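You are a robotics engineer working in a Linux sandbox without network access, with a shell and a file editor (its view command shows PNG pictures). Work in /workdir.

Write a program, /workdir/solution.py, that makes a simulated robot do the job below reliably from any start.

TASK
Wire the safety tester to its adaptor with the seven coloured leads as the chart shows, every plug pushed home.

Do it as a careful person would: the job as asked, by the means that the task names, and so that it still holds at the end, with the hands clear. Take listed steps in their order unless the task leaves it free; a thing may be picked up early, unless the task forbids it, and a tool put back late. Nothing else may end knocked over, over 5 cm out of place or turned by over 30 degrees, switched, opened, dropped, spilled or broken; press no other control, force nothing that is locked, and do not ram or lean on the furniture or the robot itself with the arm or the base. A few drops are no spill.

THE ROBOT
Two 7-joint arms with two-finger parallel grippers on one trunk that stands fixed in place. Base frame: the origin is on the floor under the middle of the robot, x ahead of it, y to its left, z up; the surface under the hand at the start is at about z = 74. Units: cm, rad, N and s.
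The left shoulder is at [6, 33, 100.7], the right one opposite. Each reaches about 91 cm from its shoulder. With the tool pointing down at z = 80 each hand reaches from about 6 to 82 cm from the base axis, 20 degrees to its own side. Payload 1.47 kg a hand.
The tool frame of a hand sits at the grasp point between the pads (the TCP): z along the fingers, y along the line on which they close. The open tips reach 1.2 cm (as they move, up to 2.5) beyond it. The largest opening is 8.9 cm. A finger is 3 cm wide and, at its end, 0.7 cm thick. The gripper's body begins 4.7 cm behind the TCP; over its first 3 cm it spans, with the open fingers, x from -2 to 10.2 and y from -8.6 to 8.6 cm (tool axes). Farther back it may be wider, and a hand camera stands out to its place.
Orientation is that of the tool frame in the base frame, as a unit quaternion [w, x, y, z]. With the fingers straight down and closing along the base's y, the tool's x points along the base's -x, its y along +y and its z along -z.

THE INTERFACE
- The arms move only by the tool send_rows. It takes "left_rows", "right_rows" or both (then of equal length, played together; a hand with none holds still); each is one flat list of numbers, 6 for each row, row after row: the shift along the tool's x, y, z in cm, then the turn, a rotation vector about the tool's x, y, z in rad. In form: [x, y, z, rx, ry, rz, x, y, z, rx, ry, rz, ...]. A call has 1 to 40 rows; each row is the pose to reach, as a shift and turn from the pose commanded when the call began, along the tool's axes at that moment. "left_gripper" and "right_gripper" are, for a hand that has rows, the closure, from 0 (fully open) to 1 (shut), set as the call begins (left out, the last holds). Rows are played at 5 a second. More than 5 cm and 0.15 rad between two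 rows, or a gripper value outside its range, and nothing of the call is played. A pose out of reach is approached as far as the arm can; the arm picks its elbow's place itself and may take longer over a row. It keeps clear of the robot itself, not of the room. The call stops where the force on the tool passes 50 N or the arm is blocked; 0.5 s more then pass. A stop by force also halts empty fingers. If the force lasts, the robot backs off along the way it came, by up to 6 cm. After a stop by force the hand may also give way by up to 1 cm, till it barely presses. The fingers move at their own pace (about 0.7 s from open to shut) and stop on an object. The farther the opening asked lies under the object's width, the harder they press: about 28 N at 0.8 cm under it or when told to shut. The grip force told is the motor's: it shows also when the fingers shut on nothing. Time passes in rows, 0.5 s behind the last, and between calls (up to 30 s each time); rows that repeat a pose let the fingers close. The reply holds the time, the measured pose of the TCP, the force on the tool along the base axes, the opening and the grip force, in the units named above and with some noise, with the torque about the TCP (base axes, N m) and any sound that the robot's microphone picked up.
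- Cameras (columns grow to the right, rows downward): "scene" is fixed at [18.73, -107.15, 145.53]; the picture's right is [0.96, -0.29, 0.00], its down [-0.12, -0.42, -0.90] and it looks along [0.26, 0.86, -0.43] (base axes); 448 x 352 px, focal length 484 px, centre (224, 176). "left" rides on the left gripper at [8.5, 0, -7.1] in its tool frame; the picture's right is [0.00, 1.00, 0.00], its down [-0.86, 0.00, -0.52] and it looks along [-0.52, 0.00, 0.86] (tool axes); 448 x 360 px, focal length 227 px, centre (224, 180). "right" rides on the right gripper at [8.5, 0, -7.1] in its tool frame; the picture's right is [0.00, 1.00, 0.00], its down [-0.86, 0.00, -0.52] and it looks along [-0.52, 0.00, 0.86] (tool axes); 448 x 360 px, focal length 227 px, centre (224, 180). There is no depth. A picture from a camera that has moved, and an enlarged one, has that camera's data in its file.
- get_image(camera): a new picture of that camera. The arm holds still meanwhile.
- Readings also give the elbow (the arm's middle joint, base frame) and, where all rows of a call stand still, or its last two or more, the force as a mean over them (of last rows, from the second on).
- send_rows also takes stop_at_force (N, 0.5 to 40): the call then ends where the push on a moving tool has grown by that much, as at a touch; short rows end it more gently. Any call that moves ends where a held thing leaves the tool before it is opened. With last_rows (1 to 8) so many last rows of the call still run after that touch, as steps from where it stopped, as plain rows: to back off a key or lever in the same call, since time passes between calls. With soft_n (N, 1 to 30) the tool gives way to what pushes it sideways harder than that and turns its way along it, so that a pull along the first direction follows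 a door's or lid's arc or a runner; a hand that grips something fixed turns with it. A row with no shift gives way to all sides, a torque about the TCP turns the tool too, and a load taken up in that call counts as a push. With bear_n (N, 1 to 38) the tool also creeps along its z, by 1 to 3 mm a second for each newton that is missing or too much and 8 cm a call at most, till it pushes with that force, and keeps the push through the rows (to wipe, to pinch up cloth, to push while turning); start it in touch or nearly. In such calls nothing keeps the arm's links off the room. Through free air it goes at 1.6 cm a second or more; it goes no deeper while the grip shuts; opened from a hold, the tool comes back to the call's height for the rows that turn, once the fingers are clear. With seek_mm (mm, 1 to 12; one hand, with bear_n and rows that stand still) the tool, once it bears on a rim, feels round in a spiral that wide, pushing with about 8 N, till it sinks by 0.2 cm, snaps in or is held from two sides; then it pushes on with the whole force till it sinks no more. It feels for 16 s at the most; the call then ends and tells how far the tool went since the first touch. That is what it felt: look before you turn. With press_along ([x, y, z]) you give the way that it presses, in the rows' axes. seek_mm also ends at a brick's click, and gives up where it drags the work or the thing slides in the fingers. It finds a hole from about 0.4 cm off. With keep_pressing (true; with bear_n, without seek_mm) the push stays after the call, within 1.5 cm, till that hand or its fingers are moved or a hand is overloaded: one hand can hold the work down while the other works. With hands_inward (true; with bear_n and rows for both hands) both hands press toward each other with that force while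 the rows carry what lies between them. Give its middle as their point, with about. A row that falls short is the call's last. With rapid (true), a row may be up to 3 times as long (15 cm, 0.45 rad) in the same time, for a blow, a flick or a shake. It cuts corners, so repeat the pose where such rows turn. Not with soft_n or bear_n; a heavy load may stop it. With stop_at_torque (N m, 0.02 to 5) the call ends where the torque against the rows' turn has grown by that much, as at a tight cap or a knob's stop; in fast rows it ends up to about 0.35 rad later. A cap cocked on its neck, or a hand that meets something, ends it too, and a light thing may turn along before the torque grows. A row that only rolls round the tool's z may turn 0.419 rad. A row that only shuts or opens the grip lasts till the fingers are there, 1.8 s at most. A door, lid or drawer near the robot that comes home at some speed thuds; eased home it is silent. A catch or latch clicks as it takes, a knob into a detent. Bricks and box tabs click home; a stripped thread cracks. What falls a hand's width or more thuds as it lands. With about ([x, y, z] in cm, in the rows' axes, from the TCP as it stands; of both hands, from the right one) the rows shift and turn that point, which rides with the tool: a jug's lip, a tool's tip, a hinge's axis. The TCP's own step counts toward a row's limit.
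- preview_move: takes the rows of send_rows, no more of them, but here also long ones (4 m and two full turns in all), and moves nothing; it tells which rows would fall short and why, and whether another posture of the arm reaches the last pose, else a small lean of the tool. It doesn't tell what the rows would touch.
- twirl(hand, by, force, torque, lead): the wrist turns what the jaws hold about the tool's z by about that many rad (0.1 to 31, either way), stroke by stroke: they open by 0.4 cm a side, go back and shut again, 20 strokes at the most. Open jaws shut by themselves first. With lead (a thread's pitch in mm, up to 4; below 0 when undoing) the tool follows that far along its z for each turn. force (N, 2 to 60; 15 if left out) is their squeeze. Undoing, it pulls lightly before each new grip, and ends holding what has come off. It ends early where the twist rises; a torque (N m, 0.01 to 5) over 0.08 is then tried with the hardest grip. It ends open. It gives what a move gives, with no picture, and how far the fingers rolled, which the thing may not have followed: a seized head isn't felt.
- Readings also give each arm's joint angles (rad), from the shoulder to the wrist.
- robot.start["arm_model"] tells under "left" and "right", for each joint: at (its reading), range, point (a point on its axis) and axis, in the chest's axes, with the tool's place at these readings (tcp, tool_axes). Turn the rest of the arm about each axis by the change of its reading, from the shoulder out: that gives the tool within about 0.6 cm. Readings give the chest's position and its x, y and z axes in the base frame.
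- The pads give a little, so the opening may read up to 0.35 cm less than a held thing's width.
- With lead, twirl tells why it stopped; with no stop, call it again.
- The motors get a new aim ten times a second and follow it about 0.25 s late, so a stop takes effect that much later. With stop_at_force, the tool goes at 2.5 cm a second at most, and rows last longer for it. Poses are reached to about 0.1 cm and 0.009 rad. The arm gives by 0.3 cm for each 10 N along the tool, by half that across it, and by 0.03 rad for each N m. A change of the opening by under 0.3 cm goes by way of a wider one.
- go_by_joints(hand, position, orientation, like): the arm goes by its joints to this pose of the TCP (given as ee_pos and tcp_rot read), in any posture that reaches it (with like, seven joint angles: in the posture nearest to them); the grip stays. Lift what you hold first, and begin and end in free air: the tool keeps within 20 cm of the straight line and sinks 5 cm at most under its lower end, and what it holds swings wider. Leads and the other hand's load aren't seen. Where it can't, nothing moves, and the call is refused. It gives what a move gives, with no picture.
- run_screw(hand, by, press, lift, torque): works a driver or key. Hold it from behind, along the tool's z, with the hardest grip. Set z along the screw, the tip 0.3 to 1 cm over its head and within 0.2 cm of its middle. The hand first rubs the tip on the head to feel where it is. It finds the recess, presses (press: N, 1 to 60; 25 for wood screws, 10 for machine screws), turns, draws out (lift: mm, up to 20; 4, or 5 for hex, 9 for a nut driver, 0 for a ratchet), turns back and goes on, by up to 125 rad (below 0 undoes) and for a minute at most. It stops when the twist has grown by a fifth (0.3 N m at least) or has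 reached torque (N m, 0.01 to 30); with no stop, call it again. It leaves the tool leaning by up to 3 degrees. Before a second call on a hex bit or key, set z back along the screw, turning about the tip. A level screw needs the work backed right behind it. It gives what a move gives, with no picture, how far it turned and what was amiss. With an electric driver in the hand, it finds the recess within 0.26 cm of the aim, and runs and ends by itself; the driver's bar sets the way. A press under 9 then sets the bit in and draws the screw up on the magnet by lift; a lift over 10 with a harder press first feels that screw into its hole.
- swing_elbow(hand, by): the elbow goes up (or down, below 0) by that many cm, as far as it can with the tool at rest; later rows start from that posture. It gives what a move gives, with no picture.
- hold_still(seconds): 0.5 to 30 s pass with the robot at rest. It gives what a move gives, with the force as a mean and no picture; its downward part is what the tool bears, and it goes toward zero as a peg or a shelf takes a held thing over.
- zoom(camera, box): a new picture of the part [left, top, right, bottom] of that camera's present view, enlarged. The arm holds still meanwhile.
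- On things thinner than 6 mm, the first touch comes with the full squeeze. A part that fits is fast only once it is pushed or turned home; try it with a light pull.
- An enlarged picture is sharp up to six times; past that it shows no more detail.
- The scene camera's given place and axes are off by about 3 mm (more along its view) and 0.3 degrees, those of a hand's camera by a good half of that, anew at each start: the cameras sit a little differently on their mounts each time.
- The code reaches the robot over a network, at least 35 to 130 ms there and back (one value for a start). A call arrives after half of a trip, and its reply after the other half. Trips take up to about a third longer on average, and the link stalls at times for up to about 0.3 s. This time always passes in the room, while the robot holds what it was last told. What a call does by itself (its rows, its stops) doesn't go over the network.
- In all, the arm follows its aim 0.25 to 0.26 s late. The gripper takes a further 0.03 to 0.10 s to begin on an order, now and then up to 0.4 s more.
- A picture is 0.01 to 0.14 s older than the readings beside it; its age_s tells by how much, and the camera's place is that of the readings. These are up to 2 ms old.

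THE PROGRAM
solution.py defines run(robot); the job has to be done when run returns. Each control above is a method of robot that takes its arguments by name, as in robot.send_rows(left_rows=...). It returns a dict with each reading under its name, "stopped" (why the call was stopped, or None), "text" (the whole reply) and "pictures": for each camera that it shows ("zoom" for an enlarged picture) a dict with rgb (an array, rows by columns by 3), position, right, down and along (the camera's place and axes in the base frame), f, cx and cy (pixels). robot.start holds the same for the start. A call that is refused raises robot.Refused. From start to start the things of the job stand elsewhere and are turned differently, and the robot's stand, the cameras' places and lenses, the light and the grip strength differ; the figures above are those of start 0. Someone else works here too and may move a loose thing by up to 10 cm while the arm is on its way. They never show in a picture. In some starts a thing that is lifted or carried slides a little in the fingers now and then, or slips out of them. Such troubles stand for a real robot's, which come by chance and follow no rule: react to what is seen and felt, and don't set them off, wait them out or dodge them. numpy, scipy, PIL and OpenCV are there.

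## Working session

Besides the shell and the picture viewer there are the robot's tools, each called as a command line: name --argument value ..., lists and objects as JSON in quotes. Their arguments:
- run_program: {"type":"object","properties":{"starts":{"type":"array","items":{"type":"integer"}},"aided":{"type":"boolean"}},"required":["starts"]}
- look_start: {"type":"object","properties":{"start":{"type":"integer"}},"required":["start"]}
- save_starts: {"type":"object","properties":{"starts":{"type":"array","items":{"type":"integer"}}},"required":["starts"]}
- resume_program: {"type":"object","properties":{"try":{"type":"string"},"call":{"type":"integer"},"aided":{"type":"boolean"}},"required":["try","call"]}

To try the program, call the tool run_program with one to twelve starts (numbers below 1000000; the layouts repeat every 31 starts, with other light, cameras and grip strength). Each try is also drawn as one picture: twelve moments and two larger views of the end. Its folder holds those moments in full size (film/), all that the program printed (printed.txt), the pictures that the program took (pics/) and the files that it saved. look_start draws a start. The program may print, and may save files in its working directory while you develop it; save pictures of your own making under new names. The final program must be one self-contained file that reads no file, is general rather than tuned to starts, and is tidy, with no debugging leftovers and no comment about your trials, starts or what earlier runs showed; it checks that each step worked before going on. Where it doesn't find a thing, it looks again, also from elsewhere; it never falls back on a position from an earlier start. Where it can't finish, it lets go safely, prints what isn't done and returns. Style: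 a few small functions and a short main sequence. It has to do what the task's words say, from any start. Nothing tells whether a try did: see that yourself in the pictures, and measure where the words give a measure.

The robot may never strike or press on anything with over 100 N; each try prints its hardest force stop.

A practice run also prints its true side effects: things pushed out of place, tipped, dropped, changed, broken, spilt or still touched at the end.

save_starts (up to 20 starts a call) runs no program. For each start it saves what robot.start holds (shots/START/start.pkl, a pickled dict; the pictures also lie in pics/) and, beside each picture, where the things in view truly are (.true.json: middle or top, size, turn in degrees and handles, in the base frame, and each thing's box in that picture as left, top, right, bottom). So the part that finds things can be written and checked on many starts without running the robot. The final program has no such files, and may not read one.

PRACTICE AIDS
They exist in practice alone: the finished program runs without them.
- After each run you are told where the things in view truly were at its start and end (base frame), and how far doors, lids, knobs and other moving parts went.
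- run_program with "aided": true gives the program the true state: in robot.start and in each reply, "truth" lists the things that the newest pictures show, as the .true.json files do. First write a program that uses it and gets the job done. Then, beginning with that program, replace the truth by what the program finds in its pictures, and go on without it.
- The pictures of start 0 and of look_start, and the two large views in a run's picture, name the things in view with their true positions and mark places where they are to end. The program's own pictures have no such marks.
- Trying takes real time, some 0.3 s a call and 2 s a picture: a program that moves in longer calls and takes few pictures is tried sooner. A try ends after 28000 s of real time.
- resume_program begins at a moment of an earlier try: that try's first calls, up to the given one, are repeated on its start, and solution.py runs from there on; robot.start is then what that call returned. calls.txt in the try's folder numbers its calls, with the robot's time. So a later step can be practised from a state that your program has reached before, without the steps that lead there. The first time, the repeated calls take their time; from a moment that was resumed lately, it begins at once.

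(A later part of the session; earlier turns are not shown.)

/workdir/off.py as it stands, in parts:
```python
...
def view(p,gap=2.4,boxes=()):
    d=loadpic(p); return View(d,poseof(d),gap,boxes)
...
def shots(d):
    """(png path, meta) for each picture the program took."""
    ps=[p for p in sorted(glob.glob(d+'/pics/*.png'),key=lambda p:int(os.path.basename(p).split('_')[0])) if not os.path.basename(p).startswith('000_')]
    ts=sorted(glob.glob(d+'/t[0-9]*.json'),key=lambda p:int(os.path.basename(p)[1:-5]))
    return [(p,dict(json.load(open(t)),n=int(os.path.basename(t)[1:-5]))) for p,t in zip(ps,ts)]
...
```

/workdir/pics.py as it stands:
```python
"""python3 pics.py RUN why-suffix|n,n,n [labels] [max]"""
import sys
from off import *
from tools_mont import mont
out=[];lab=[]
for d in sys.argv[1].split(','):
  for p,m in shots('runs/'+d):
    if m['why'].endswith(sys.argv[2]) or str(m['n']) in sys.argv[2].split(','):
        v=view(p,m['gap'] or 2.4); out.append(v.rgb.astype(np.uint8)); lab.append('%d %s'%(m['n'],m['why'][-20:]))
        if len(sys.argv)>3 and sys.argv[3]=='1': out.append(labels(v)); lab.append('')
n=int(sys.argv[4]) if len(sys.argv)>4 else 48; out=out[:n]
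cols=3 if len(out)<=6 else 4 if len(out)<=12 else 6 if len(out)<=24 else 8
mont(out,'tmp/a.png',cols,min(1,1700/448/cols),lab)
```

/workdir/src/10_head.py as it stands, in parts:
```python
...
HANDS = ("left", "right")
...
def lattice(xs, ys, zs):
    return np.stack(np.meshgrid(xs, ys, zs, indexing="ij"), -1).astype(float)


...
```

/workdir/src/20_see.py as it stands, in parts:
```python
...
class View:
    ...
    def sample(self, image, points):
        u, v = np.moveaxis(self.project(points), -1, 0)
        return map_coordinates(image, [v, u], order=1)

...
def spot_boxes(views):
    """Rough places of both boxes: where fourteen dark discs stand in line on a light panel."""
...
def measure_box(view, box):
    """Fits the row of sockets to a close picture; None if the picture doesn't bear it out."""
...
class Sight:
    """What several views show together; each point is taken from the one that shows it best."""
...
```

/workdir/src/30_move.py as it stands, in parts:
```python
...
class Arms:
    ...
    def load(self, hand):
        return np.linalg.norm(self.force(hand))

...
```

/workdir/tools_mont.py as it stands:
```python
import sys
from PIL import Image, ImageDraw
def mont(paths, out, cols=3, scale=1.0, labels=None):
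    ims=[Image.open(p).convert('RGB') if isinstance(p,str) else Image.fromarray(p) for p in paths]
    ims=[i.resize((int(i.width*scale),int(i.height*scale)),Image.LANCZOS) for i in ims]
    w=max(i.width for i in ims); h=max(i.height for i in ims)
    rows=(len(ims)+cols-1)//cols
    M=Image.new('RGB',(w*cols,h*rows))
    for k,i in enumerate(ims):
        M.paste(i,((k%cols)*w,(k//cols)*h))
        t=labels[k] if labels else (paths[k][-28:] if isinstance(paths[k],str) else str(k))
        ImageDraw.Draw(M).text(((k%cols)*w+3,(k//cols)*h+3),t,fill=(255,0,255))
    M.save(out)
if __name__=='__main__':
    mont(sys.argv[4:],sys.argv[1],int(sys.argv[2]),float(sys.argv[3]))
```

```bash
cd /workdir && sed -i "s/m=re.search(r\"stopped\[^'\]\*\",l)/m=re.search(r\"passed its limit|blocked\",l)/" brief.py && for s in 0 21 25 46; do echo == $s; python3 brief.py 011_start$s 0 44 | cut -c1-150; done
```

```text
== 0
0/12 yel>L (55,-3 0.3) g1.21 noseek(0.1,-0.1,0.1) lay(45,11)g1.21
1/30 yel>L (46,11 0.4) g1.20 HOME
2/45 yel>R (56,-8 0.2) g1.21 HOME
3/61 whi>R (56,14 -0.0) g1.20 noseek(-0.6,0.0,0.1) lay(45,-8)g1.20
4/80 whi>R (48,-8 -0.4) g1.20 HOME
5/96 whi>L (57,19 0.8) g1.23 HOME
6/112 gre>R (57,26 -0.1) nr g1.19 lay(45,12)g1.19
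7/126 gre>L (56,31 -0.0) g1.20 HOME
8/141 gre>R (47,11 -0.6) g1.19 LOST g1.19 lay(49,-1)g1.19
9/156 gre>R (51,-2 -0.6) g1.22 HOME
10/172 bro>L (54,9 0.1) COVERED draw[8] g0.30 tow(39,19)
11/186 bro>L (46,13 -0.8) g1.23 HOME
12/202 bro>R (55,3 -0.2) g1.20 noseek(-1.5,0.1,0.1) lay(45,13)g1.20
13/220 bro>R (45,15 0.8) g1.23 noseek(-1.2,0.1,0.1) lay(45,13)g1.22
14/238 bro>R (47,13 1.6) g1.20 own0.21
15/250 bro>R (46,12 1.6) g1.18 F8 noseek(-1.6,0.1,-0.0) lay(48,17)g1.18
16/269 bro>R (50,16 0.9) g1.22 noseek(-1.4,0.1,0.1) lay(45,14)g1.20
17/288 bro>R (47,15 0.1) g1.20 noseek(-1.3,0.2,0.1) lay(45,14)g1.20
18/306 bro>R (44,12 -1.4) g1.66
19/316 bro>R (44,12 -1.4) g1.66
20/327 bro>R (44,12 -1.4) draw[5] notow e0.3
21/335 bla>R (58,39 -0.1) nr g1.18 lay(47,13)g1.18
22/349 bla>L (58,44 0.4) g1.21 HOME
23/365 bla>R (49,12 -0.8) g1.19 noseek(0.2,0.1,0.1) lay(47,-19)g1.19
24/384 bla>R (48,-19 -0.7) g1.21 HOME
25/399 red>L (59,-11 -0.6) nohand draw[2] g0.27 tow(55,-9)stop
26/416 red>L (59,-11 -0.6) nohand draw[8] g0.48 POP@427 tow(50,18)stop RESEAT green right g0.02
27/442 red>R (58,-15 -1.0) nohand draw[8] g0.32 F8 tow(54,-8)stop
28/454 red>R (58,-14 -1.1) nohand draw[8] g0.25 tow(38,24)
29/465 red>R (47,7 -1.2) COVERED draw[8] g0.20 F12 tow(43,-12)
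30/480 gre>R (54,5 -1.7) CROWDED draw[8] notow e0.3
31/500 gre>R (55,5 -1.8) CROWDED draw[8] notow e0.0
32/510 gre>R (54,5 -1.8) draw[8] notow e0.0
33/518 FAR gre>R (48,17 0.7) draw[4] g0.27 F9 tow(41,2)
34/540 gre>R (55,2 -1.6) g1.25 noseek(-0.3,0.1,0.7) lay(45,-9)g1.19
35/559 gre>R (47,-10 -0.3) g1.22 HOME
36/575 blu>L (72,-26 -0.7) nr g1.18 lay(49,15)g1.18
37/593 blu>R (64,-22 -1.0) nohand draw[8] g0.30 F8 tow(40,-9)
38/605 blu>R (52,-14 -0.4) g1.23 HOME
39/620 blu>L (49,16 0.7) g1.21 HOME
40/636 red>R (48,-1 0.7) g1.19 noseek(-1.2,-0.4,0.6) lay(41,-1)g1.19
41/664 red>R (45,-1 -1.1) g1.20 noseek(-0.4,0.8,0.8) lay(45,-19)g1.20
42/683 red>R (46,-20 -0.6) g1.21 noseek(0.0,0.1,0.4) lay(45,-12)g1.21
43/702 red>R (45,-13 -0.4) g1.68
== 21
0/12 yel>L (50,-12 -0.3) g1.17 HOME
1/26 yel>R (49,-17 -0.4) g1.19 HOME
2/40 gre>R (53,14 0.2) nr g1.17 lay(44,-16)g1.17
3/54 gre>L (52,19 0.4) g1.20 HOME
4/70 gre>R (45,-17 -0.8) g1.21 HOME
5/86 bro>L (52,-1 -0.1) g1.22 noseek(-1.4,-0.1,-0.4) lay(40,15)g1.22
6/105 bro>L (42,17 1.3) g1.74
7/116 bro>L (42,17 1.3) g1.65
8/127 bro>L (42,17 1.4) draw[8] g0.20 tow(45,4)
9/139 FAR bro>L (42,-7 -0.8) draw[8] g0.30 tow(40,19)
10/160 bro>R (45,-3 -1.4) g1.19 HOME
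11/174 bro>L (49,15 0.9) g1.19 noseek(-0.9,-0.7,-0.1) lay(40,15)g1.19
12/193 FAR bro>L (44,17 1.4) draw[3] g2.64 F27 notow e0.5
13/212 bro>L (43,17 1.3) g1.19 HOME
14/228 blu>L (52,-37 -0.1) nr g1.18 lay(39,-6)g1.18
15/242 blu>R (52,-42 -0.7) g1.19 HOME
16/258 blu>L (40,-5 0.9) g1.20 LOST g1.20 lay(40,14)g1.20
17/272 blu>L (52,11 0.6) g1.30 F9 noseek(-1.2,-0.2,0.1) POP@285 STOP@285(carry>approach>ask) lay(45,26)g0.26 RESEAT brown left g0.01
18/300 blu>L (55,18 0.9) nohand draw[8] g0.27 tow(38,11)
19/312 blu>L (44,13 0.6) g1.20 HOME
20/328 bro>L (34,11 2.2) g1.23 HOME
21/343 red>L (50,-24 0.3) g1.18 noseek(-1.1,-0.0,0.1) lay(39,-7)g1.18
22/362 red>L (40,-6 0.5) g1.19 noseek(-1.1,-0.0,0.0) lay(45,12)g1.19
23/381 FAR red>R (42,1 -2.1) draw[8] none
24/396 red>R (51,-27 -1.0) g1.22 HOME
25/412 red>L (50,8 0.7) g1.14 noseek(-1.1,-0.8,0.3) THUD@425 STOP@425(carry>approach>ask) lay(40,14)g0.50 POP@427 THUD@427
26/431 red>L (45,14 1.1) g1.20 HOME RESEAT yellow left g0.00 RESEAT yellow right g0.00
27/459 yel>L (33,10 2.4) g1.19 HOME
28/476 yel>R (52,-1 2.1) nohand draw[0] none
29/481 yel>R (53,-2 2.1) nohand draw[0] none
30/486 yel>R (53,-2 2.1) nohand draw[0] none
31/491 FAR yel>R (54,8 -1.1) nohand draw[8] notow e0.0
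32/509 FAR yel>R (54,7 -1.2) nohand draw[8] notow e0.0
33/527 bla>R (43,22 0.1) nr g1.19 lay(39,-9)g1.19
34/541 bla>L (43,26 0.7) g1.20 HOME
35/555 bla>R (40,-10 -0.9) movedNone
36/562 bla>R (40,-10 -0.9) movedNone
37/569 bla>R (40,-10 -0.9) draw[8] g0.30 tow(49,7)
38/581 bla>R (43,-0 -2.1) g1.20 noseek(0.3,-0.2,-0.2) lay(40,-27)g1.20
39/599 bla>R (40,-28 -1.6) g1.21 HOME
40/615 FAR whi>L (50,3 -2.1) draw[2] g2.56 F16 notow e0.5
41/634 FAR whi>L (45,5 -1.4) nr draw[8] g0.34 F8 tow(34,22)
42/656 FAR whi>R (42,11 -2.4) draw[5] notow e0.3
43/674 FAR whi>L (42,11 -2.4) draw[6] notow e0.1
== 25
0/12 bro>L (52,6 0.3) g1.25 HOME
1/26 bro>R (54,0 0.4) g1.20 HOME
2/41 blu>L (61,-23 -0.2) nr g1.21 lay(51,3)g1.21
3/55 blu>R (60,-28 -0.4) g1.21 HOME
4/70 blu>L (52,4 0.3) g1.19 HOME
5/86 red>L (50,-5 -1.4) COVERED draw[8] g0.33 tow(39,16)
6/100 red>L (48,4 -1.1) COVERED draw[8] g0.22 tow(46,-15)
7/114 red>L (53,-2 1.2) CROWDED draw[8] g0.22 tow(39,5)
8/128 red>L (44,2 -0.5) g1.20 HOME
9/143 red>R (48,-4 0.3) g1.17 HOME
10/159 yel>L (60,1 0.2) nohand draw[0] none
11/164 yel>L (60,1 0.1) nohand draw[0] none
12/169 yel>L (60,1 0.2) nohand draw[0] none
13/174 FAR yel>L (59,2 0.6) nohand draw[8] g0.27 tow(33,-14)
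14/196 yel>L (48,-2 0.8) g1.24 HOME
15/211 FAR yel>R (44,10 -3.1) nohand draw[8] none
16/226 FAR yel>R (42,-1 -1.2) draw[8] notow e0.0
17/244 yel>R (54,-11 -0.5) movedNone
18/251 yel>R (54,-11 -0.6) movedNone
19/258 yel>R (55,-11 -0.5) draw[8] notow e0.0
20/266 gre>R (65,36 -0.6) nr nohand draw[8] none
21/271 gre>R (65,36 -0.6) nr nohand draw[8] none
22/276 gre>R (64,36 -0.6) nr nohand draw[8] g2.59 F24 notow e1.0
23/285 whi>R (59,7 0.3) movedNone
24/292 whi>R (60,7 0.3) movedNone
25/299 whi>R (60,8 0.3) nohand draw[8] notow e0.0
26/307 FAR whi>R (43,10 -0.1) draw[8] g0.25 tow(38,11)
27/329 FAR whi>L (43,10 -0.1) draw[8] notow e0.0
28/347 bla>R (57,34 0.4) nr g1.23 lay(37,7)g1.23
29/360 bla>R (55,32 0.4) nr g1.20 lay(51,9)g1.20
30/374 bla>R (54,30 0.3) nr g1.21 lay(52,9)g1.21
31/388 bla>R (53,29 0.2) nr g1.22 lay(53,8)g1.22
32/402 bla>R (52,28 0.2) nr g1.20 lay(52,9)g1.20
33/415 bla>R (50,26 0.0) nr g1.19 lay(52,3)g1.19
34/429 bla>R (49,24 -0.2) nr g1.21 lay(46,2)g1.21
35/442 bla>R (46,22 -0.5) nr movedNone
36/449 bla>R (46,22 -0.5) nr movedNone
37/456 bla>R (46,22 -0.5) nr draw[8] g0.24 tow(37,27)
38/468 FAR bla>R (59,12 0.2) nr nohand draw[8] notow e0.1
39/486 FAR bla>R (57,6 -3.1) nr nohand draw[0] none
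40/501 FAR yel>R (55,-12 -0.6) draw[8] notow e0.0
41/519 yel>R (54,-11 -0.6) g2.43
42/528 yel>R (54,-11 -0.6) g2.43
43/537 yel>R (54,-11 -0.6) draw[8] notow e0.0
== 46
0/12 yel>L (61,-25 0.1) g1.21 HOME
1/27 yel>R (62,-30 0.0) g1.22 HOME
2/41 whi>R (61,-9 0.4) moved
3/48 whi>R (61,-9 0.4) moved
4/55 whi>R (61,-9 0.4) draw[8] g0.28 tow(44,-27)
5/66 whi>R (54,-13 0.9) g1.20 lay(47,-24)g1.20
6/79 whi>R (47,-26 -0.7) g1.23 HOME
7/95 whi>L (55,-9 0.7) g1.17 HOME
8/110 gre>R (59,2 -0.2) g1.18 HOME
9/124 gre>L (60,7 0.5) g1.25 HOME
10/140 bla>L (50,12 0.3) g1.18 noseek(-0.6,-0.0,0.0) lay(51,-1)g1.18
11/157 bla>R (60,-5 -0.2) g1.20 LOST g1.20 lay(56,-32)g1.20
12/172 bla>L (55,-2 0.9) movedNone
13/179 bla>L (55,-2 1.0) movedNone
14/186 bla>L (55,-2 1.0) draw[8] STOP@189(w_out>close_on>ask) g2.40 notow e1.0
15/195 red>L (53,-32 0.2) g1.19 HOME
16/210 red>R (54,-36 -1.1) g1.20 HOME
17/224 blu>L (67,-48 -0.3) nr g1.19 lay(50,-2)g1.19
18/237 blu>R (59,-40 -1.0) g1.19 HOME
19/252 blu>L (51,-2 0.8) movedNone
20/259 blu>L (51,-2 0.8) movedNone
21/266 blu>L (52,-2 0.8) draw[8] g0.27 tow(50,10)
22/277 blu>L (54,5 -1.1) g1.20 HOME
23/291 FAR
24/306 FAR bro>L (61,-17 -1.0) draw[0] none
25/321 FAR bro>L (61,-17 -0.9) draw[0] none
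26/336 FAR bro>L (61,-17 -1.1) draw[0] none
27/351 FAR bro>L (61,-17 -1.1) draw[0] none
28/366 FAR bro>L (61,-17 -1.0) draw[0] none
29/381 FAR bro>L (61,-17 -0.9) draw[0] none
30/396 FAR bro>L (61,-17 -1.1) draw[0] none
31/411 FAR bro>L (62,-16 0.2) draw[0] none
32/426 FAR bla>L (57,-1 0.7) draw[8] g0.30 tow(40,12)
33/447 bla>L (49,6 -0.2) g1.19 noseek(-0.5,-0.1,0.0) lay(49,-2)g1.19
34/466 bla>R (44,-16 -1.5) g1.16 HOME
35/481 bla>L (52,-4 1.1) movedNone
36/488 bla>L (52,-4 1.1) movedNone
37/495 bla>L (52,-4 1.1) draw[8] g0.24 tow(45,-22)
38/507 bla>L (48,-9 1.7) g1.20 own0.00
39/519 bla>L (49,-9 1.8) g1.19 noseek(-0.7,-0.2,-0.0) lay(51,-1)g1.22
40/538 bla>L (52,-1 1.6) g1.20 noseek(-0.5,-0.0,0.1) lay(53,-0)g1.20
41/557 bla>L (54,-0 1.5) g1.22 noseek(-0.6,-0.1,0.3) lay(51,-2)g1.22
42/576 bla>L (52,-2 1.5) g1.21 noseek(-0.5,-0.1,0.3) lay(54,-0)g1.21
43/595 bla>L (56,-0 1.3) g1.22 noseek(-0.5,-0.1,0.2) lay(51,-1)g1.22
```

```bash
cd /workdir && cat > maps.py <<'EOF'
"""python3 maps.py RUN first last | RUN a,b,c : top-down composites of each step's first survey -> tmp/a.png"""
import sys,re
from off import *
from tools_mont import mont
def surveys(d):
    sh=[(p,m) for p,m in shots(d) if 'survey' in m['why'] and 'next_errand' not in m['why']]
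    return [sh[i:i+4] for i in range(0,len(sh)-3,4)]
def getboxes(d):
    sh=[s for s in shots(d) if 'locate_boxes' in s[1]['why']][-4:]
    b=spot_boxes([view(p) for p,_ in sh[:2]]); return {h:measure_box(view(sh[2+i][0]),b[h]) for i,h in enumerate(HANDS)}
def topdown(ss,c,cell=.2,W=43,z=74.6):
    vs=[view(p) for p,_ in ss]; g=lattice(np.arange(c[0]+6,c[0]-33,-cell),np.arange(c[1]+W,c[1]-W,-cell),z)[:,:,0]
    best=Sight(vs,(0,0),(1,1)).best(g); im=np.zeros(g.shape,np.uint8)
    for i,v in enumerate(vs):
        for k in range(3): im[best==i,k]=v.sample(v.rgb[...,k],g[best==i])
    return im
if __name__=='__main__':
    d='runs/'+sys.argv[1]; b=getboxes(d); c=(b['left'].middle+b['right'].middle)/2; S=surveys(d)
    ks=list(range(int(sys.argv[2]),min(int(sys.argv[3]),len(S)))) if len(sys.argv)>3 else [int(k) for k in sys.argv[2].split(',')]
    cell=.2 if len(ks)>12 else .15
    mont([topdown(S[k],c,cell) for k in ks],'tmp/a.png',4 if len(ks)>12 else 3,1,['%d/%d'%(k,S[k][0][1]['n']) for k in ks]); print(len(S))
EOF
python3 maps.py 011_start0 0 24
```

```text
70
```

View /workdir/tmp/a.png

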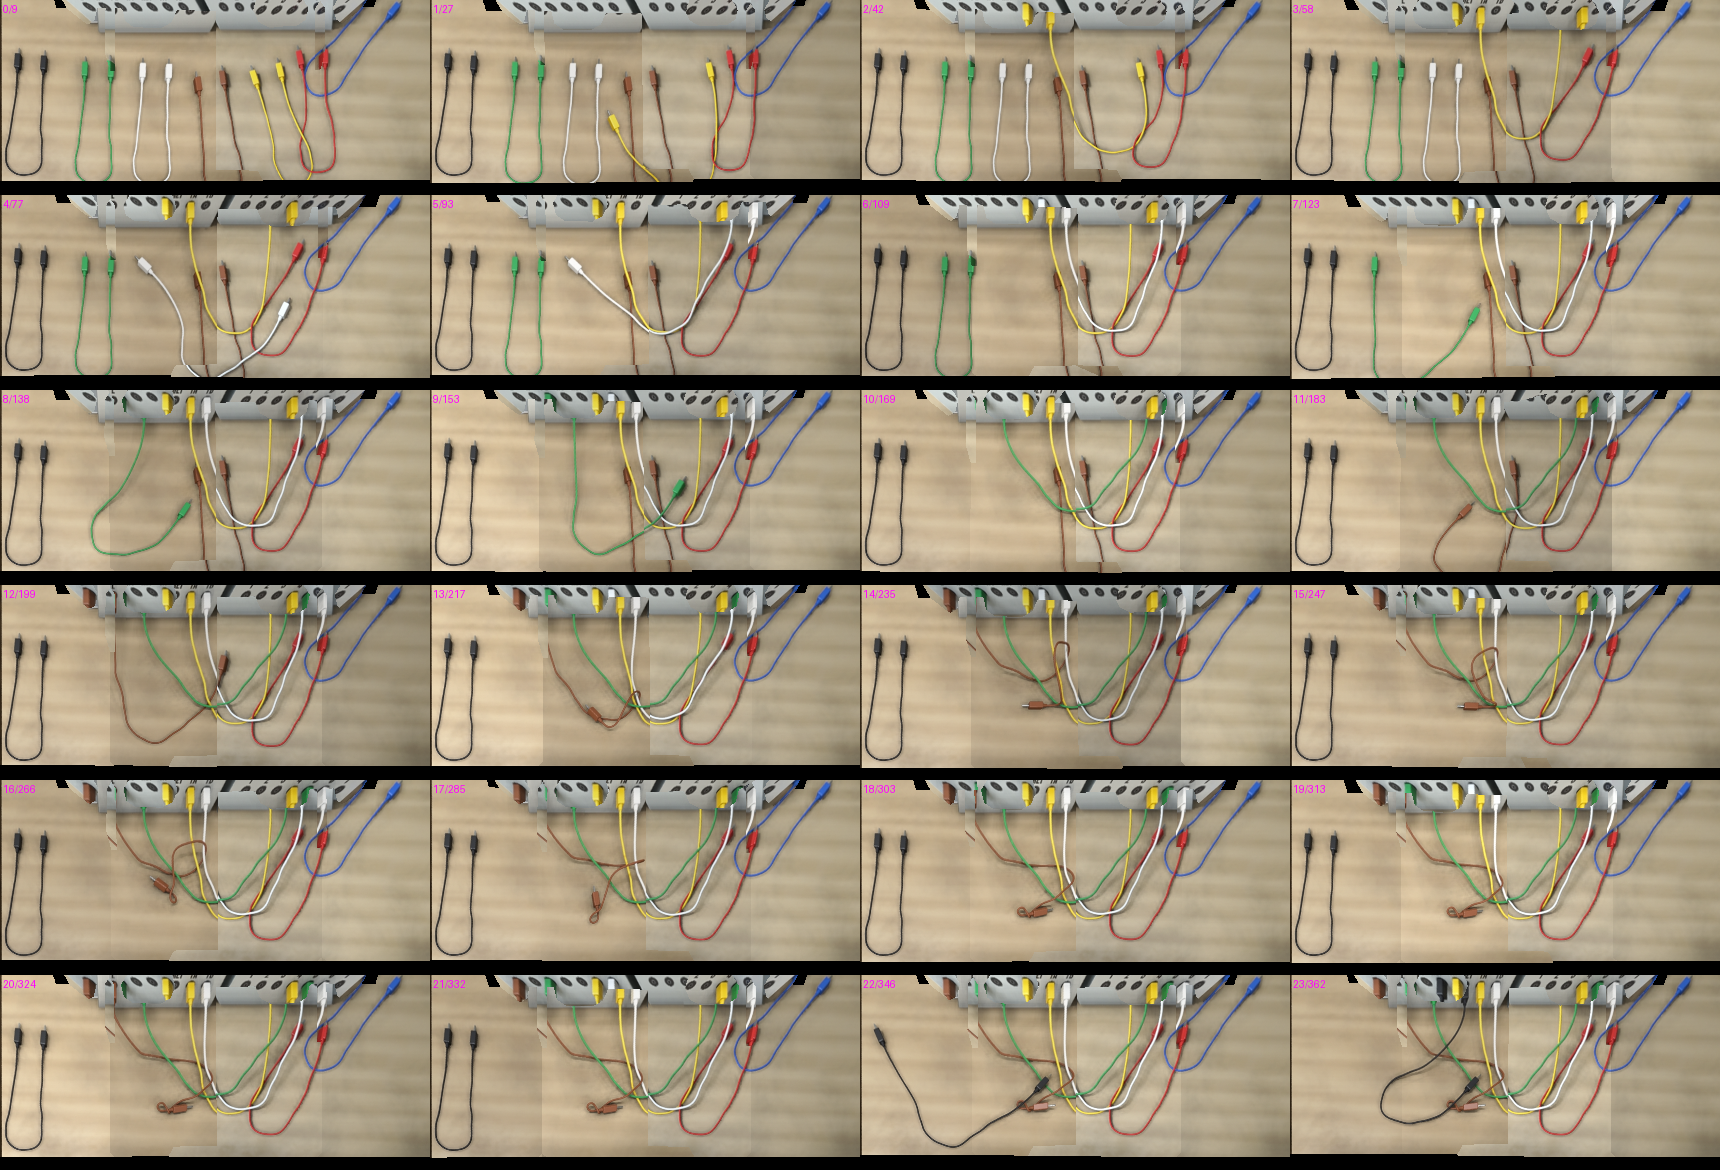

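```bash
cd /workdir && cat > seeks.py <<'EOF'
import sys,re,glob
for d in sys.argv[2:]:
    L=open('runs/'+d+'/log.txt').read().split('\n')
    for i,l in enumerate(L):
        if '# seek' in l and (sys.argv[1]=='all' or 'False' in l):
            c=L[i-1]; p=L[i-2]; tt=lambda s: float(re.search(r' t(\d+\.\d)',s).group(1))
            ex=c[c.index("['the") if "['the" in c else c.rindex('['):]
            ex=re.sub(r"the (left|right) tool went since the first touch: |stopped in row \d+ \(\w+ hand\): |; the commanded.*",'',ex)
            print(d[4:],c.split()[0],' '.join(l.split()[2:4]),l[l.index('['):l.index(']')+1],'F0',re.search(r'F(\[.*?\])',p).group(1),'dt %.0f'%(tt(c)-tt(p)),ex[:150])
EOF
python3 seeks.py fail 011_start0 011_start21 011_start18 011_start46 | awk '{k=$1 $3; c[k]++; if (c[k]<=4) print}'; python3 pics.py 011_start0,011_start21,011_start18,011_start46 plug_in\>ask 0 48
```

```text
start0 021 yellow left [ 0.05 -0.13  0.13  0.  ] F0 [-0.7, -0.4, 0.6] dt 11 [0.33, 0.03, 0.04]']
start0 071 white right [-0.6   0.01  0.07 -0.01] F0 [-0.2, 0.1, 0.8] dt 18 [0.14, 0.01, 0.03]']
start0 211 brown right [-1.47  0.06  0.12  0.  ] F0 [0.4, -0.7, -1.2] dt 13 ['left hand out of reach, approached as far as the arm can: row 3 (row 3: joint 1 at its end (1 is at the shoulder); short by 0.0 cm and 0.0 rad)']
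start0 229 brown right [-1.25  0.14  0.11  0.  ] F0 [0.0, 0.5, -0.1] dt 13 ['left hand out of reach, approached as far as the arm can: row 3 (row 3: joint 1 at its end (1 is at the shoulder); short by 0.0 cm and 0.0 rad)']
start0 260 brown right [-1.56  0.09 -0.01 -0.01] F0 [-0.3, -1.0, -0.1] dt 13 ['left hand out of reach, approached as far as the arm can: row 3 (row 3: joint 1 at its end (1 is at the shoulder); short by 0.0 cm and 0.0 rad)']
start0 279 brown right [-1.35  0.15  0.13  0.01] F0 [-0.5, -0.3, 0.6] dt 13 ['left hand out of reach, approached as far as the arm can: row 3 (row 3: joint 1 at its end (1 is at the shoulder); short by 0.0 cm and 0.0 rad)']
start0 375 black right [0.17 0.15 0.1  0.  ] F0 [0.6, 0.5, 0.0] dt 11 ['[0.49, -0.01, 0.2]', 'it sank and bears again, or is held from two sides
start0 550 green right [-0.28  0.11  0.65 -0.  ] F0 [-0.6, -0.1, -0.3] dt 18 ['[0.53, 0.08, 0.58]']
start0 655 red right [-1.21 -0.37  0.59  0.01] F0 [-0.8, -0.1, 0.3] dt 18 ['[0.01, -0.36, 0.5]']
start0 674 red right [-0.43  0.83  0.83 -0.  ] F0 [0.7, 0.3, 0.7] dt 18 ['[0.0, 0.72, 0.99]']
start0 693 red right [ 0.04  0.06  0.43 -0.01] F0 [-0.3, 0.0, 0.1] dt 4 ['[0.85, 0.04, 0.2]', 'it sank and bears again, or is held from two sides
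start0 795 red right [ 0.16 -0.18 -0.08  0.  ] F0 [0.0, -0.4, 0.4] dt 18 ['[0.41, -0.17, -0.11]']
start21 096 brown left [-1.39 -0.06 -0.42  0.03] F0 [-4.6, -2.0, -0.1] dt 8 ['[0.93, -0.04, -0.45]', 'it sank and bears again, or is held from two sides
start21 184 brown left [-0.92 -0.69 -0.08 -0.  ] F0 [-0.4, -0.3, -0.4] dt 18 ['[0.15, -0.68, -0.01]']
start21 282 blue left [-1.23 -0.22  0.11 -0.  ] F0 [-0.2, -2.1, 1.6] dt 4 ['[0.94, -0.18, 0.17]', 'the held thing left the tool
start21 353 red left [-1.14 -0.02  0.05 -0.  ] F0 [0.1, -0.5, -1.1] dt 13 ['right hand out of reach, approached as far as the arm can: row 3 (row 3: joint 1 at its end (1 is at the shoulder); short by 0.0 cm and 0.0 rad)']
start21 372 red left [-1.06 -0.02  0.03  0.  ] F0 [0.1, -0.7, -0.2] dt 13 ['right hand out of reach, approached as far as the arm can: row 3 (row 3: joint 1 at its end (1 is at the shoulder); short by 0.0 cm and 0.0 rad)']
start21 422 red left [-1.11 -0.77  0.3   0.  ] F0 [-0.9, 1.0, -1.2] dt 18 ['[0.01, -0.65, 0.23]']
start21 590 black right [ 0.3  -0.2  -0.18 -0.01] F0 [0.3, -0.6, -0.5] dt 18 ['[0.64, -0.14, -0.05]']
start18 126 green right [-0.05 -0.14  0.13  0.01] F0 [0.3, 0.2, 0.2] dt 18 ['[0.53, -0.14, 0.03]']
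start18 394 white right [-0.77  0.02  0.35 -0.01] F0 [-0.6, -0.5, 0.0] dt 4 ['[0.88, -0.06, 0.21]', 'it sank and bears again, or is held from two sides
start18 478 red left [-0.74  0.1  -0.04 -0.  ] F0 [0.5, 0.3, 0.2] dt 13 ['right hand out of reach, approached as far as the arm can: row 3 (row 3: joint 3 at its end (1 is at the shoulder); short by 0.0 cm and 0.0 rad)']
start46 148 black left [-0.57 -0.04  0.02 -0.  ] F0 [0.3, -0.6, -0.2] dt 19 [0.07, 0.0, 0.01]']
start46 457 black left [-0.47 -0.09  0.03 -0.  ] F0 [1.3, -0.5, -0.3] dt 10 [0.19, -0.02, 0.03]']
start46 529 black left [-0.66 -0.17 -0.02  0.01] F0 [-0.3, 0.6, 0.3] dt 18 [0.36, -0.03, 0.03]']
start46 548 black left [-0.49 -0.02  0.07  0.  ] F0 [0.0, 0.0, 0.2] dt 18 [0.5, -0.01, 0.13]']
start46 812 brown right [-1.09 -0.67  0.13 -0.  ] F0 [-0.8, -4.5, 2.7] dt 19 ['[0.09, -0.62, 0.04]']
start46 850 brown right [-0.49  0.04  0.32 -0.  ] F0 [-0.7, 0.1, -0.2] dt 4 ['[0.52, 0.01, 0.21]', 'it sank and bears again, or is held from two sides
```

View /workdir/tmp/a.png

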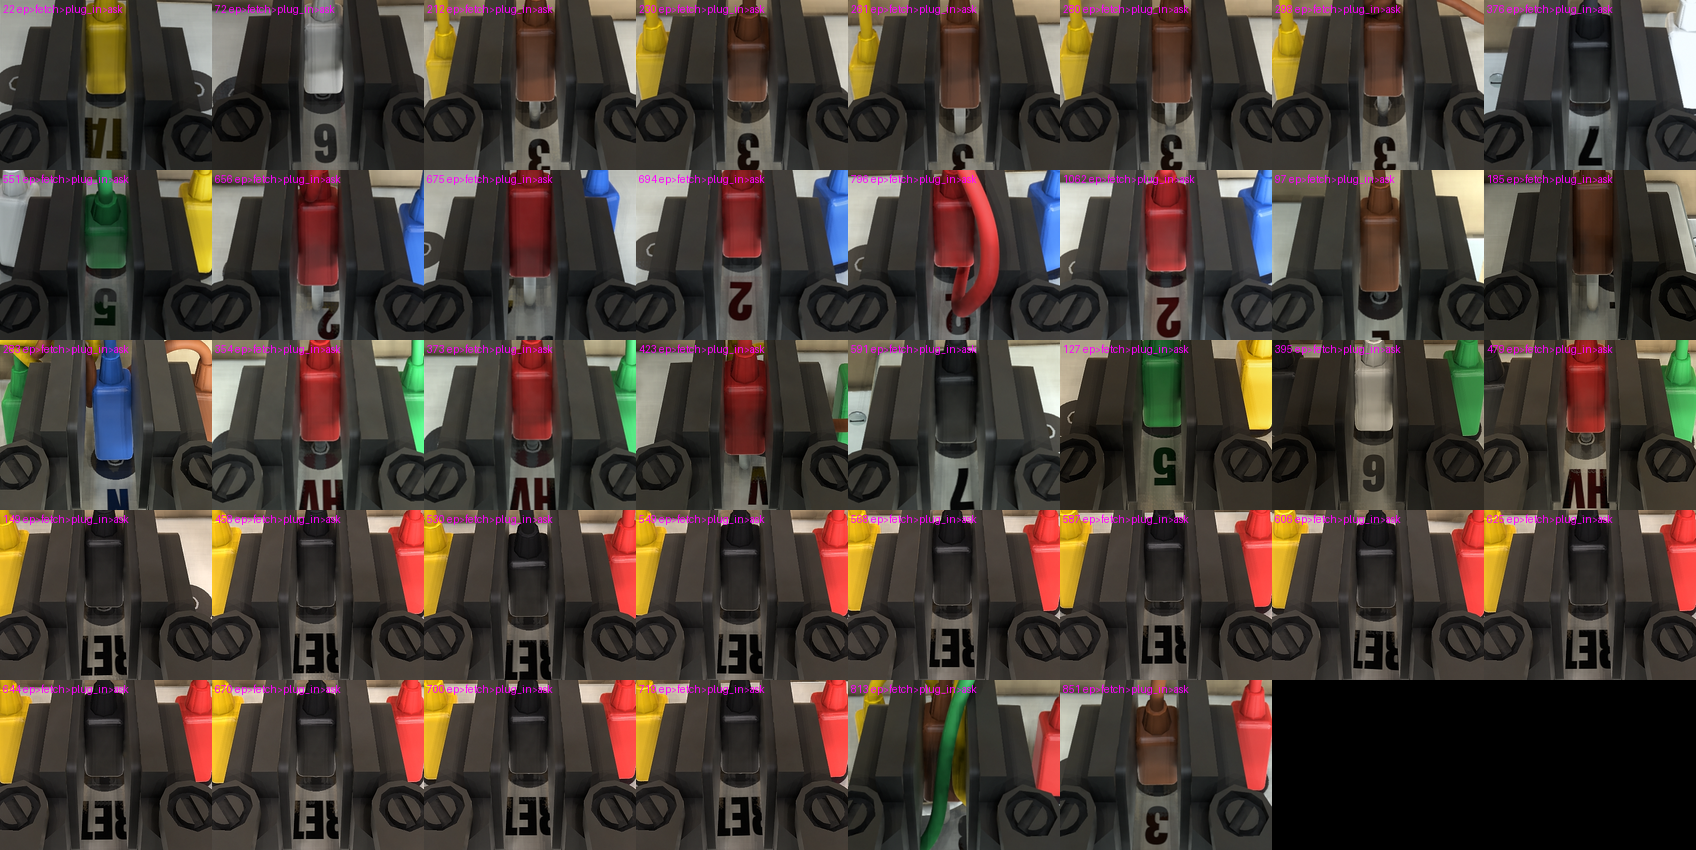

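```bash
cd /workdir && cat > seeks.py <<'EOF'
import sys,re,glob,json,os,numpy as np
for d in sys.argv[2:]:
    L=open('runs/'+d+'/log.txt').read().split('\n')
    for i,l in enumerate(L):
        if '# seek' in l and (sys.argv[1]=='all' or 'False' in l):
            c=L[i-1]; p=L[i-2]; tt=lambda s: float(re.search(r' t(\d+\.\d)',s).group(1))
            ex=c[c.index(' j7 ')+9:]
            ex=re.sub(r"the (left|right) tool went since the first touch: |stopped in row \d+ \(\w+ hand\): |; the commanded.*",'',ex)
            if 'out of reach' in ex: continue
            n=int(c.split()[0]); f='runs/%s/t%03d.json'%(d,n+1); tr=''
            pos=np.array(eval(re.search(r' [lr] (\[.*?\])',c).group(1)))
            if os.path.exists(f):
                T=[e for e in json.load(open(f))['truth'] or [] if e['name']==l.split()[2]+' test plug']
                if T: e=min(T,key=lambda e:np.linalg.norm(e['centre']-pos)); tr='true %s yaw %s tilt %s'%(e['centre'],e.get('yaw'),e.get('tilt'))
            print(d[4:],n,' '.join(l.split()[2:4]),l[l.index('['):l.index(']')+1],tr,'dt %.0f'%(tt(c)-tt(p)),ex[:190])
EOF
python3 seeks.py fail 011_start0 011_start21 011_start18 011_start46 | awk '{k=$1 $3; c[k]++; if (c[k]<=3) print}'; grep -h -B3 -m1 "left hand out of reach" runs/011_start0/log.txt | cut -c1-250;  grep -h -m2 "right hand out of reach" runs/011_start21/log.txt runs/011_start18/log.txt | cut -c1-330; grep -c "out of reach" runs/011*/log.txt
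```

```text
start0 375 black right [0.17 0.15 0.1  0.  ] true [63.0, -15.4, 79.0] yaw -90.0 tilt 77 dt 11  ['[0.49, -0.01, 0.2]', 'it sank and bears again, or is held from two sides
start0 550 green right [-0.28  0.11  0.65 -0.  ] true [62.8, -9.8, 79.4] yaw 4.0 tilt 67 dt 18  ['[0.53, 0.08, 0.58]']
start0 655 red right [-1.21 -0.37  0.59  0.01] true [62.3, -1.8, 79.4] yaw 90.0 tilt 101 dt 18  ['[0.01, -0.36, 0.5]']
start0 674 red right [-0.43  0.83  0.83 -0.  ] true [62.3, -0.6, 80.0] yaw 1.0 tilt 102 dt 18  ['[0.0, 0.72, 0.99]']
start0 693 red right [ 0.04  0.06  0.43 -0.01] true [63.1, -1.4, 78.7] yaw 90.0 tilt 85 dt 4  ['[0.85, 0.04, 0.2]', 'it sank and bears again, or is held from two sides
start21 96 brown left [-1.39 -0.06 -0.42  0.03] true [58.0, 15.4, 78.2] yaw -89.0 tilt 97 dt 8  ['[0.93, -0.04, -0.45]', 'it sank and bears again, or is held from two sides
start21 184 brown left [-0.92 -0.69 -0.08 -0.  ] true [57.4, 14.6, 78.9] yaw 179.0 tilt 113 dt 18  ['[0.15, -0.68, -0.01]']
start21 282 blue left [-1.23 -0.22  0.11 -0.  ] true [58.2, 12.5, 78.4] yaw -88.0 tilt 92 dt 4  ['[0.94, -0.18, 0.17]', 'the held thing left the tool
start21 422 red left [-1.11 -0.77  0.3   0.  ] true [57.2, 6.2, 79.8] yaw -90.0 tilt 88 dt 18  ['[0.01, -0.65, 0.23]']
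start21 590 black right [ 0.3  -0.2  -0.18 -0.01] true [58.1, -25.4, 78.7] yaw -90.0 tilt 84 dt 18  ['[0.64, -0.14, -0.05]']
start18 126 green right [-0.05 -0.14  0.13  0.01] true [68.4, -19.9, 78.6] yaw -89.0 tilt 87 dt 18  ['[0.53, -0.14, 0.03]']
start18 394 white right [-0.77  0.02  0.35 -0.01]  dt 4  ['[0.88, -0.06, 0.21]', 'it sank and bears again, or is held from two sides
start46 812 brown right [-1.09 -0.67  0.13 -0.  ] true [67.2, -24.9, 79.6] yaw 0.0 tilt 96 dt 19  ['[0.09, -0.62, 0.04]']
start46 850 brown right [-0.49  0.04  0.32 -0.  ] true [67.9, -24.2, 79.2] yaw -172.0 tilt 72 dt 4  ['[0.52, 0.01, 0.21]', 'it sank and bears again, or is held from two sides
068 t88.5 r195(3.0) complete>step>fetch>take>ask send n3  l [51.89, 14.88, 79.9] y-0.04 F[-0.1, 0.3, -0.7] g1.20 j7 -2.93 
069 t91.9 r204(9.1) te>step>fetch>plug_in>carry>approach>ask send n14  l [59.54, -12.34, 80.74] y-0.01 F[-0.9, 0.1, -0.3] g1.20 j7 -2.51 | r [35.38, -42.8, 110.21] y-0.22 F[-0.9, -0.6, 0.4] g2.40 j7 -2.80 
070 t92.6 r206(2.2) complete>step>fetch>plug_in>trim>ask send n1  l [59.59, -12.69, 80.88] y-0.01 F[-0.2, 0.1, 0.8] g1.20 j7 -2.50 
071 t111.0 r226(19.4) complete>step>fetch>plug_in>ask send n3 {'bear_n': 17, 'seek_mm': 7, 'press_along': [-1, 0, 0]} l [61.26, -12.61, 80.87] y-0.01 F[-6.4, 0.0, -0.2] g1.20 j7 -2.49 ['left hand out of reach, approached as far as the arm can: row 3 
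265 t368.6 r827(7.1) te>step>fetch>plug_in>carry>approach>ask send n14  l [30.53, 42.64, 110.03] y0.27 F[0.1, -0.3, 0.3] g2.41 j7 -2.81 | r [48.71, 10.21, 84.47] y0.10 F[-0.3, 0.2, -0.4] g1.20 j7 -1.82 ['right hand out of reach, approached as far as the arm can: row 11 (row 11: joint 1 at its end (1 is at the shoulder); short by
266 t369.8 r829(2.2) e>step>fetch>lay_down>carry>approach>ask send n8  l [30.48, 43.71, 110.06] y0.31 F[1.0, 0.3, 0.4] g2.41 j7 -2.80 | r [48.4, 10.17, 84.47] y0.10 F[0.0, -0.8, -0.7] g1.20 j7 -1.81 ['right hand out of reach, approached as far as the arm can: row 3 (row 3: joint 1 at its end (1 is at the shoulder); short by 2.9 
022 t29.1 r58(4.2) complete>step>fetch>plug_in>let_go>ask send n4  r [66.86, 1.6, 87.89] y-0.00 F[-0.6, 0.0, 0.0] g2.01 j7 -2.73 ['right hand out of reach, approached as far as the arm can: row 4 (row 4: the arm is stretched; short by 3.0 cm and 0.0 rad)']
424 t622.6 r1311(39.8) omplete>step>fetch>draw_out>approach>ask send n18 {'stop_at_force': 7} l [40.63, 22.11, 110.24] y-0.00 F[1.2, 0.7, 0.0] g2.39 j7 -2.45 | r [48.96, -17.52, 78.71] y0.27 F[2.2, 0.0, 0.9] g0.23 j7 -3.06 ['right hand out of reach, approached as far as the arm can: row 17 (row 17: joint 3, 7 at its end (1 is at
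runs/011_start0/log.txt:12
runs/011_start18/log.txt:7
runs/011_start21/log.txt:13
runs/011_start25/log.txt:180
runs/011_start3/log.txt:2
runs/011_start46/log.txt:20
```

```bash
cd /workdir && python3 - <<'EOF'
import re,glob,collections
for d in sorted(glob.glob('runs/011_*')):
    seen=collections.Counter()
    for l in open(d+'/log.txt'):
        for m in re.finditer(r"(left|right) hand out of reach[^']*?\(row \d+: ([^;(]*)[^']*?short by ([\d.]+) cm and ([\d.]+) rad\)'",l):
            h=m.group(1)[0]; p=re.search(r' %s (\[.*?\]) y(\S+)'%h,l)
            why=l.split()[3].replace('>ask','')[-16:]
            key=(h,m.group(2),why,tuple(round(x/6) for x in eval(p.group(1))) if p else None)
            seen[key]+=1
            if seen[key]==1: print(d[9:],l.split()[0],why,h,p and p.group(1),p and p.group(2),m.group(2),m.group(3),m.group(4))
EOF
python3 - <<'EOF'
import pickle
s=pickle.load(open('/workdir/shots/0/start.pkl','rb'))
for j in s['arm_model']['left']['joints'] if 'joints' in s['arm_model']['left'] else s['arm_model']['left']: print(j)
EOF
head -40 /workdir/kin.py
```

```text
start0 021 ep>fetch>plug_in r [61.96, 11.44, 80.93] 0.01 the arm is stretched 0.0 0.0
start0 071 ep>fetch>plug_in l [61.26, -12.61, 80.87] -0.01 the arm is stretched 0.0 0.0
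start0 149 n>carry>approach l [53.9, -7.89, 84.37] -0.04 joint 1 at its end  2.0 0.035
start0 211 ep>fetch>plug_in l [60.39, -4.29, 80.92] -0.00 joint 1 at its end  0.0 0.0
start0 474 raw_out>approach l [42.62, -11.93, 78.4] 1.13 joint 1 at its end  1.3 0.07
start0 475 >draw_out>let_go l [42.76, -11.8, 82.69] 1.13 joint 1 at its end  1.2 0.0
start0 476 lete>step>survey l [43.01, -11.59, 87.89] 1.13 joint 1 at its end  3.2 0.0
start0 481 xt_errand>survey l [43.04, -11.53, 89.96] 1.14 joint 1 at its end  1.0 0.0
start18 022 h>plug_in>let_go r [66.86, 1.6, 87.89] -0.00 the arm is stretched 3.0 0.0
start18 379 h>plug_in>let_go l [67.04, -1.43, 89.37] 0.01 the arm is stretched 1.4 0.0
start18 380 lete>step>survey l [66.88, -1.31, 90.14] 0.01 the arm is stretched 0.9 0.0
start18 424 raw_out>approach r [48.96, -17.52, 78.71] 0.27 joint 3, 7 at its end  1.4 0.07
start18 425 >draw_out>let_go r [48.8, -17.47, 84.22] 0.27 joint 3, 7 at its end  3.4 0.0
start18 426 lete>step>survey r [48.61, -17.48, 86.49] 0.27 joint 3, 7 at its end  1.1 0.0
start18 478 ep>fetch>plug_in r [66.1, 6.98, 80.76] -0.00 joint 3 at its end  0.0 0.0
start21 265 n>carry>approach r [48.71, 10.21, 84.47] 0.10 joint 1 at its end  2.7 0.105
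start21 267 >lay_down>let_go r [48.53, 10.14, 84.96] 0.10 joint 1 at its end  1.6 0.0
start21 268 lete>step>survey r [48.65, 10.06, 85.99] 0.10 joint 1 at its end  1.8 0.0
start21 353 ep>fetch>plug_in r [55.98, 6.97, 80.85] -0.01 joint 1 at its end  0.0 0.0
start21 377 lete>step>survey r [46.64, 10.65, 87.08] 0.29 joint 1 at its end  0.8 0.0
start21 382 xt_errand>survey r [46.88, 10.51, 89.05] 0.28 joint 1 at its end  2.0 0.0
start21 703 t>hover>approach r [42.88, 11.1, 92.34] 1.07 joint 1 at its end  3.4 0.087
start21 705 >draw_out>let_go r [43.1, 11.05, 93.67] 1.07 joint 1 at its end  0.7 0.0
start25 205 ep>fetch>plug_in r [61.53, 11.43, 80.9] -0.00 the arm is stretched 0.0 0.0
start25 206 h>plug_in>let_go r [61.3, 11.28, 86.79] -0.01 the arm is stretched 4.3 0.0
start25 207 lete>step>survey r [61.24, 11.17, 87.78] -0.01 the arm is stretched 3.2 0.0
start25 212 xt_errand>survey r [61.05, 11.02, 89.91] -0.01 the arm is stretched 1.1 0.0
start25 222 lete>step>survey r [59.46, 9.4, 92.28] -0.00 joint 4 at its end  1.7 0.017
start25 227 xt_errand>survey r [59.5, 9.39, 92.39] -0.00 joint 4 at its end  4.0 0.017
start25 237 t>hover>approach r [59.33, 9.3, 92.52] -0.02 joint 4 at its end  1.6 0.105
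start25 245 h>hover>approach r [59.31, 8.93, 92.82] -0.03 joint 4 at its end  4.0 0.105
start25 254 lete>step>survey r [59.4, 8.86, 92.93] -0.03 joint 4 at its end  4.1 0.035
start25 259 t>hover>approach r [59.35, 8.7, 92.92] -0.04 joint 4 at its end  3.9 0.087
start25 262 lete>step>survey r [59.23, 8.54, 93.35] -0.04 joint 4 at its end  4.0 0.017
start25 286 h>hover>approach r [59.22, 8.1, 93.93] -0.04 joint 4 at its end  3.7 0.0
start25 300 t>hover>approach r [59.42, 7.36, 94.18] -0.04 joint 4 at its end  4.0 0.0
start25 308 xt_errand>survey r [59.37, 7.35, 94.43] -0.03 joint 4 at its end  4.0 0.035
start25 323 raw_out>approach r [59.55, 6.3, 94.8] -0.03 joint 4 at its end  0.9 0.0
start25 354 n>carry>approach r [59.41, 5.66, 95.21] -0.04 joint 4 at its end  2.9 0.0
start25 409 n>carry>approach r [60.19, 2.74, 95.92] -0.03 joint 4 at its end  3.0 0.0
start25 411 lete>step>survey r [60.19, 2.7, 96.03] -0.03 joint 4 at its end  4.2 0.035
start25 416 h>hover>approach r [60.33, 2.41, 96.05] -0.03 joint 4 at its end  3.0 0.017
start25 457 t>hover>approach r [59.88, 2.64, 96.2] -0.05 joint 4 at its end  2.9 0.017
start25 462 raw_out>approach r [60.08, 2.02, 96.29] -0.04 joint 4 at its end  0.8 0.0
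start25 469 xt_errand>survey r [60.04, 1.81, 96.56] -0.05 joint 4 at its end  4.4 0.052
start25 522 ch>take>close_on r [59.82, 0.97, 97.26] -0.05 joint 4 at its end  2.7 0.07
start25 584 raw_out>close_on r [59.51, 0.7, 97.51] -0.09 joint 4 at its end  2.6 0.052
start25 660 xt_errand>survey r [59.64, -1.91, 99.07] -0.07 joint 4 at its end  3.8 0.017
start25 669 raw_out>approach r [59.69, -2.52, 99.07] -0.07 joint 4 at its end  0.8 0.0
start25 671 lete>step>survey r [59.7, -2.56, 99.19] -0.07 joint 4 at its end  4.2 0.052
start25 691 raw_out>approach r [59.69, -3.3, 99.51] -0.06 joint 4 at its end  0.8 0.0
start25 693 lete>step>survey r [59.69, -3.29, 99.48] -0.06 joint 4 at its end  4.2 0.052
start25 698 xt_errand>survey r [59.76, -3.36, 99.57] -0.06 joint 4 at its end  3.9 0.052
start25 788 t>hover>approach r [59.55, -6.11, 101.3] -0.03 joint 4 at its end  3.2 0.017
start25 832 t>hover>approach r [60.03, -9.91, 101.78] -0.02 joint 4 at its end  3.5 0.017
start25 836 raw_out>approach r [60.39, -11.24, 101.94] -0.02 joint 4 at its end  1.5 0.017
start25 838 lete>step>survey r [60.38, -11.24, 101.95] -0.02 joint 4 at its end  4.3 0.07
start25 843 xt_errand>survey r [60.3, -11.33, 102.13] -0.02 joint 4 at its end  3.8 0.07
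start25 917 raw_out>approach r [60.41, -15.94, 103.24] -0.00 joint 4 at its end  1.4 0.0
start25 919 lete>step>survey r [60.43, -15.95, 103.31] -0.00 joint 4 at its end  4.2 0.087
start25 924 xt_errand>survey r [60.48, -16.01, 103.39] -0.00 joint 4 at its end  4.2 0.087
start25 960 raw_out>approach r [60.84, -21.14, 104.07] 0.01 joint 4 at its end  0.8 0.0
start25 962 lete>step>survey r [60.77, -21.09, 104.17] -0.00 joint 4 at its end  4.4 0.087
start25 967 xt_errand>survey r [60.77, -21.06, 104.34] 0.00 joint 4 at its end  3.7 0.087
start25 994 n>carry>approach r [60.79, -23.32, 104.72] -0.00 joint 4 at its end  2.3 0.017
start25 1002 xt_errand>survey r [60.77, -25.25, 105.05] -0.01 joint 4 at its end  3.8 0.087
start25 1014 n>carry>approach r [60.9, -29.82, 105.21] -0.02 joint 4, 7 at its end  2.3 0.017
start25 1017 lete>step>survey r [60.99, -31.89, 105.19] -0.04 joint 4, 7 at its end  4.1 0.07
start25 1022 h>hover>approach r [60.95, -31.46, 105.13] -0.06 joint 4, 7 at its end  2.8 0.105
start25 1024 park r [60.94, -31.49, 105.13] -0.06 joint 4, 7 at its end  4.5 0.07
start3 172 h>plug_in>let_go r [66.89, 1.46, 88.83] -0.01 the arm is stretched 2.1 0.0
start3 173 lete>step>survey r [66.72, 1.31, 89.84] -0.01 the arm is stretched 1.1 0.0
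start46 148 ep>fetch>plug_in l [66.51, -5.85, 80.82] -0.01 the arm is stretched 0.0 0.0
start46 165 n>carry>approach r [59.12, -30.36, 84.62] -0.05 joint 3, 7 at its end  2.3 0.017
start46 285 ep>fetch>plug_in r [67.09, 2.67, 80.97] -0.01 the arm is stretched 0.0 0.0
start46 286 h>plug_in>let_go r [67.05, 2.61, 86.28] -0.01 the arm is stretched 0.8 0.0
start46 287 lete>step>survey r [66.97, 2.65, 87.5] -0.00 the arm is stretched 1.1 0.0
start46 292 xt_errand>survey r [66.75, 2.62, 88.62] -0.00 the arm is stretched 2.4 0.0
start46 441 raw_out>approach r [40.21, 12.13, 79.07] -0.51 joint 1 at its end  1.1 0.052
start46 567 ep>fetch>plug_in l [66.53, -5.82, 81.08] 0.01 the arm is stretched 0.0 0.0
start46 753 n>carry>approach r [59.59, 4.51, 84.52] -0.00 joint 1 at its end  0.8 0.0
at
range
point
axis
slides
tcp
tool_axes
import numpy as np, pickle
from scipy.spatial.transform import Rotation as Rot
from scipy.optimize import least_squares
from lib0 import tool
st=pickle.load(open('shots/0/start.pkl','rb')); M=st['arm_model']; C=np.array(st['chest position'])
def fk(h,q):
    m=M[h]; R=np.eye(3); t=np.zeros(3); pts=[]
    for qi,a0,p,ax in zip(q,m['at'],m['point'],m['axis']):
        pts.append(R@np.array(p)+t+C)
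        r=Rot.from_rotvec(np.array(ax)/np.linalg.norm(ax)*(qi-a0)).as_matrix()
        t=t+R@(np.array(p)-r@np.array(p)); R=R@r
    return R@np.array(m['tcp'])+t+C, R@np.array(m['tool_axes']).T, pts
def ik(h,p,R,q0,w=.05):
    lo,hi=np.array(M[h]['range']).T
    def f(q):
        P,Q,_=fk(h,q); return np.r_[P-p,30*Rot.from_matrix(Q@R.T).as_rotvec(),w*(q-q0)]
    s=least_squares(f,np.clip(q0,lo+.02,hi-.02),bounds=(lo+.01,hi-.01)); r=f(s.x)
    return s.x,np.linalg.norm(r[:3]),np.linalg.norm(r[3:6])/30
if __name__=='__main__':
    np.set_printoptions(precision=2,suppress=True,linewidth=200)
    q0=np.array([0.187, 0.532, -0.058, 1.812, 0.033, 0.792, -3.012])
    print(fk('left',q0))
    for p in [(62,28),(68,28),(58,44),(68,40),(70,45),(45,42),(48,15),(55,-10),(40,15),(36,5),(36,20),(36,-10),(68,0),(74,5)]:
        ok=[]
        for sgn in (-1,1):
            q=q0.copy(); az=np.arctan2(p[1]-33,p[0]-6); last=None
            for yaw in az+.2+sgn*np.arange(0,3,.05):
                q,e,a=ik('left',np.r_[p,76.9],tool(yaw),q)
                if e>.1 or a>.01: break
                last=(round(yaw,2),q.copy(),fk('left',q)[2][3])
            ok.append(last)
        print(p,'az %.2f'%az,'dist %.1f'%np.hypot(p[1]-33,p[0]-6),ok[0],ok[1] and ok[1][0])
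```

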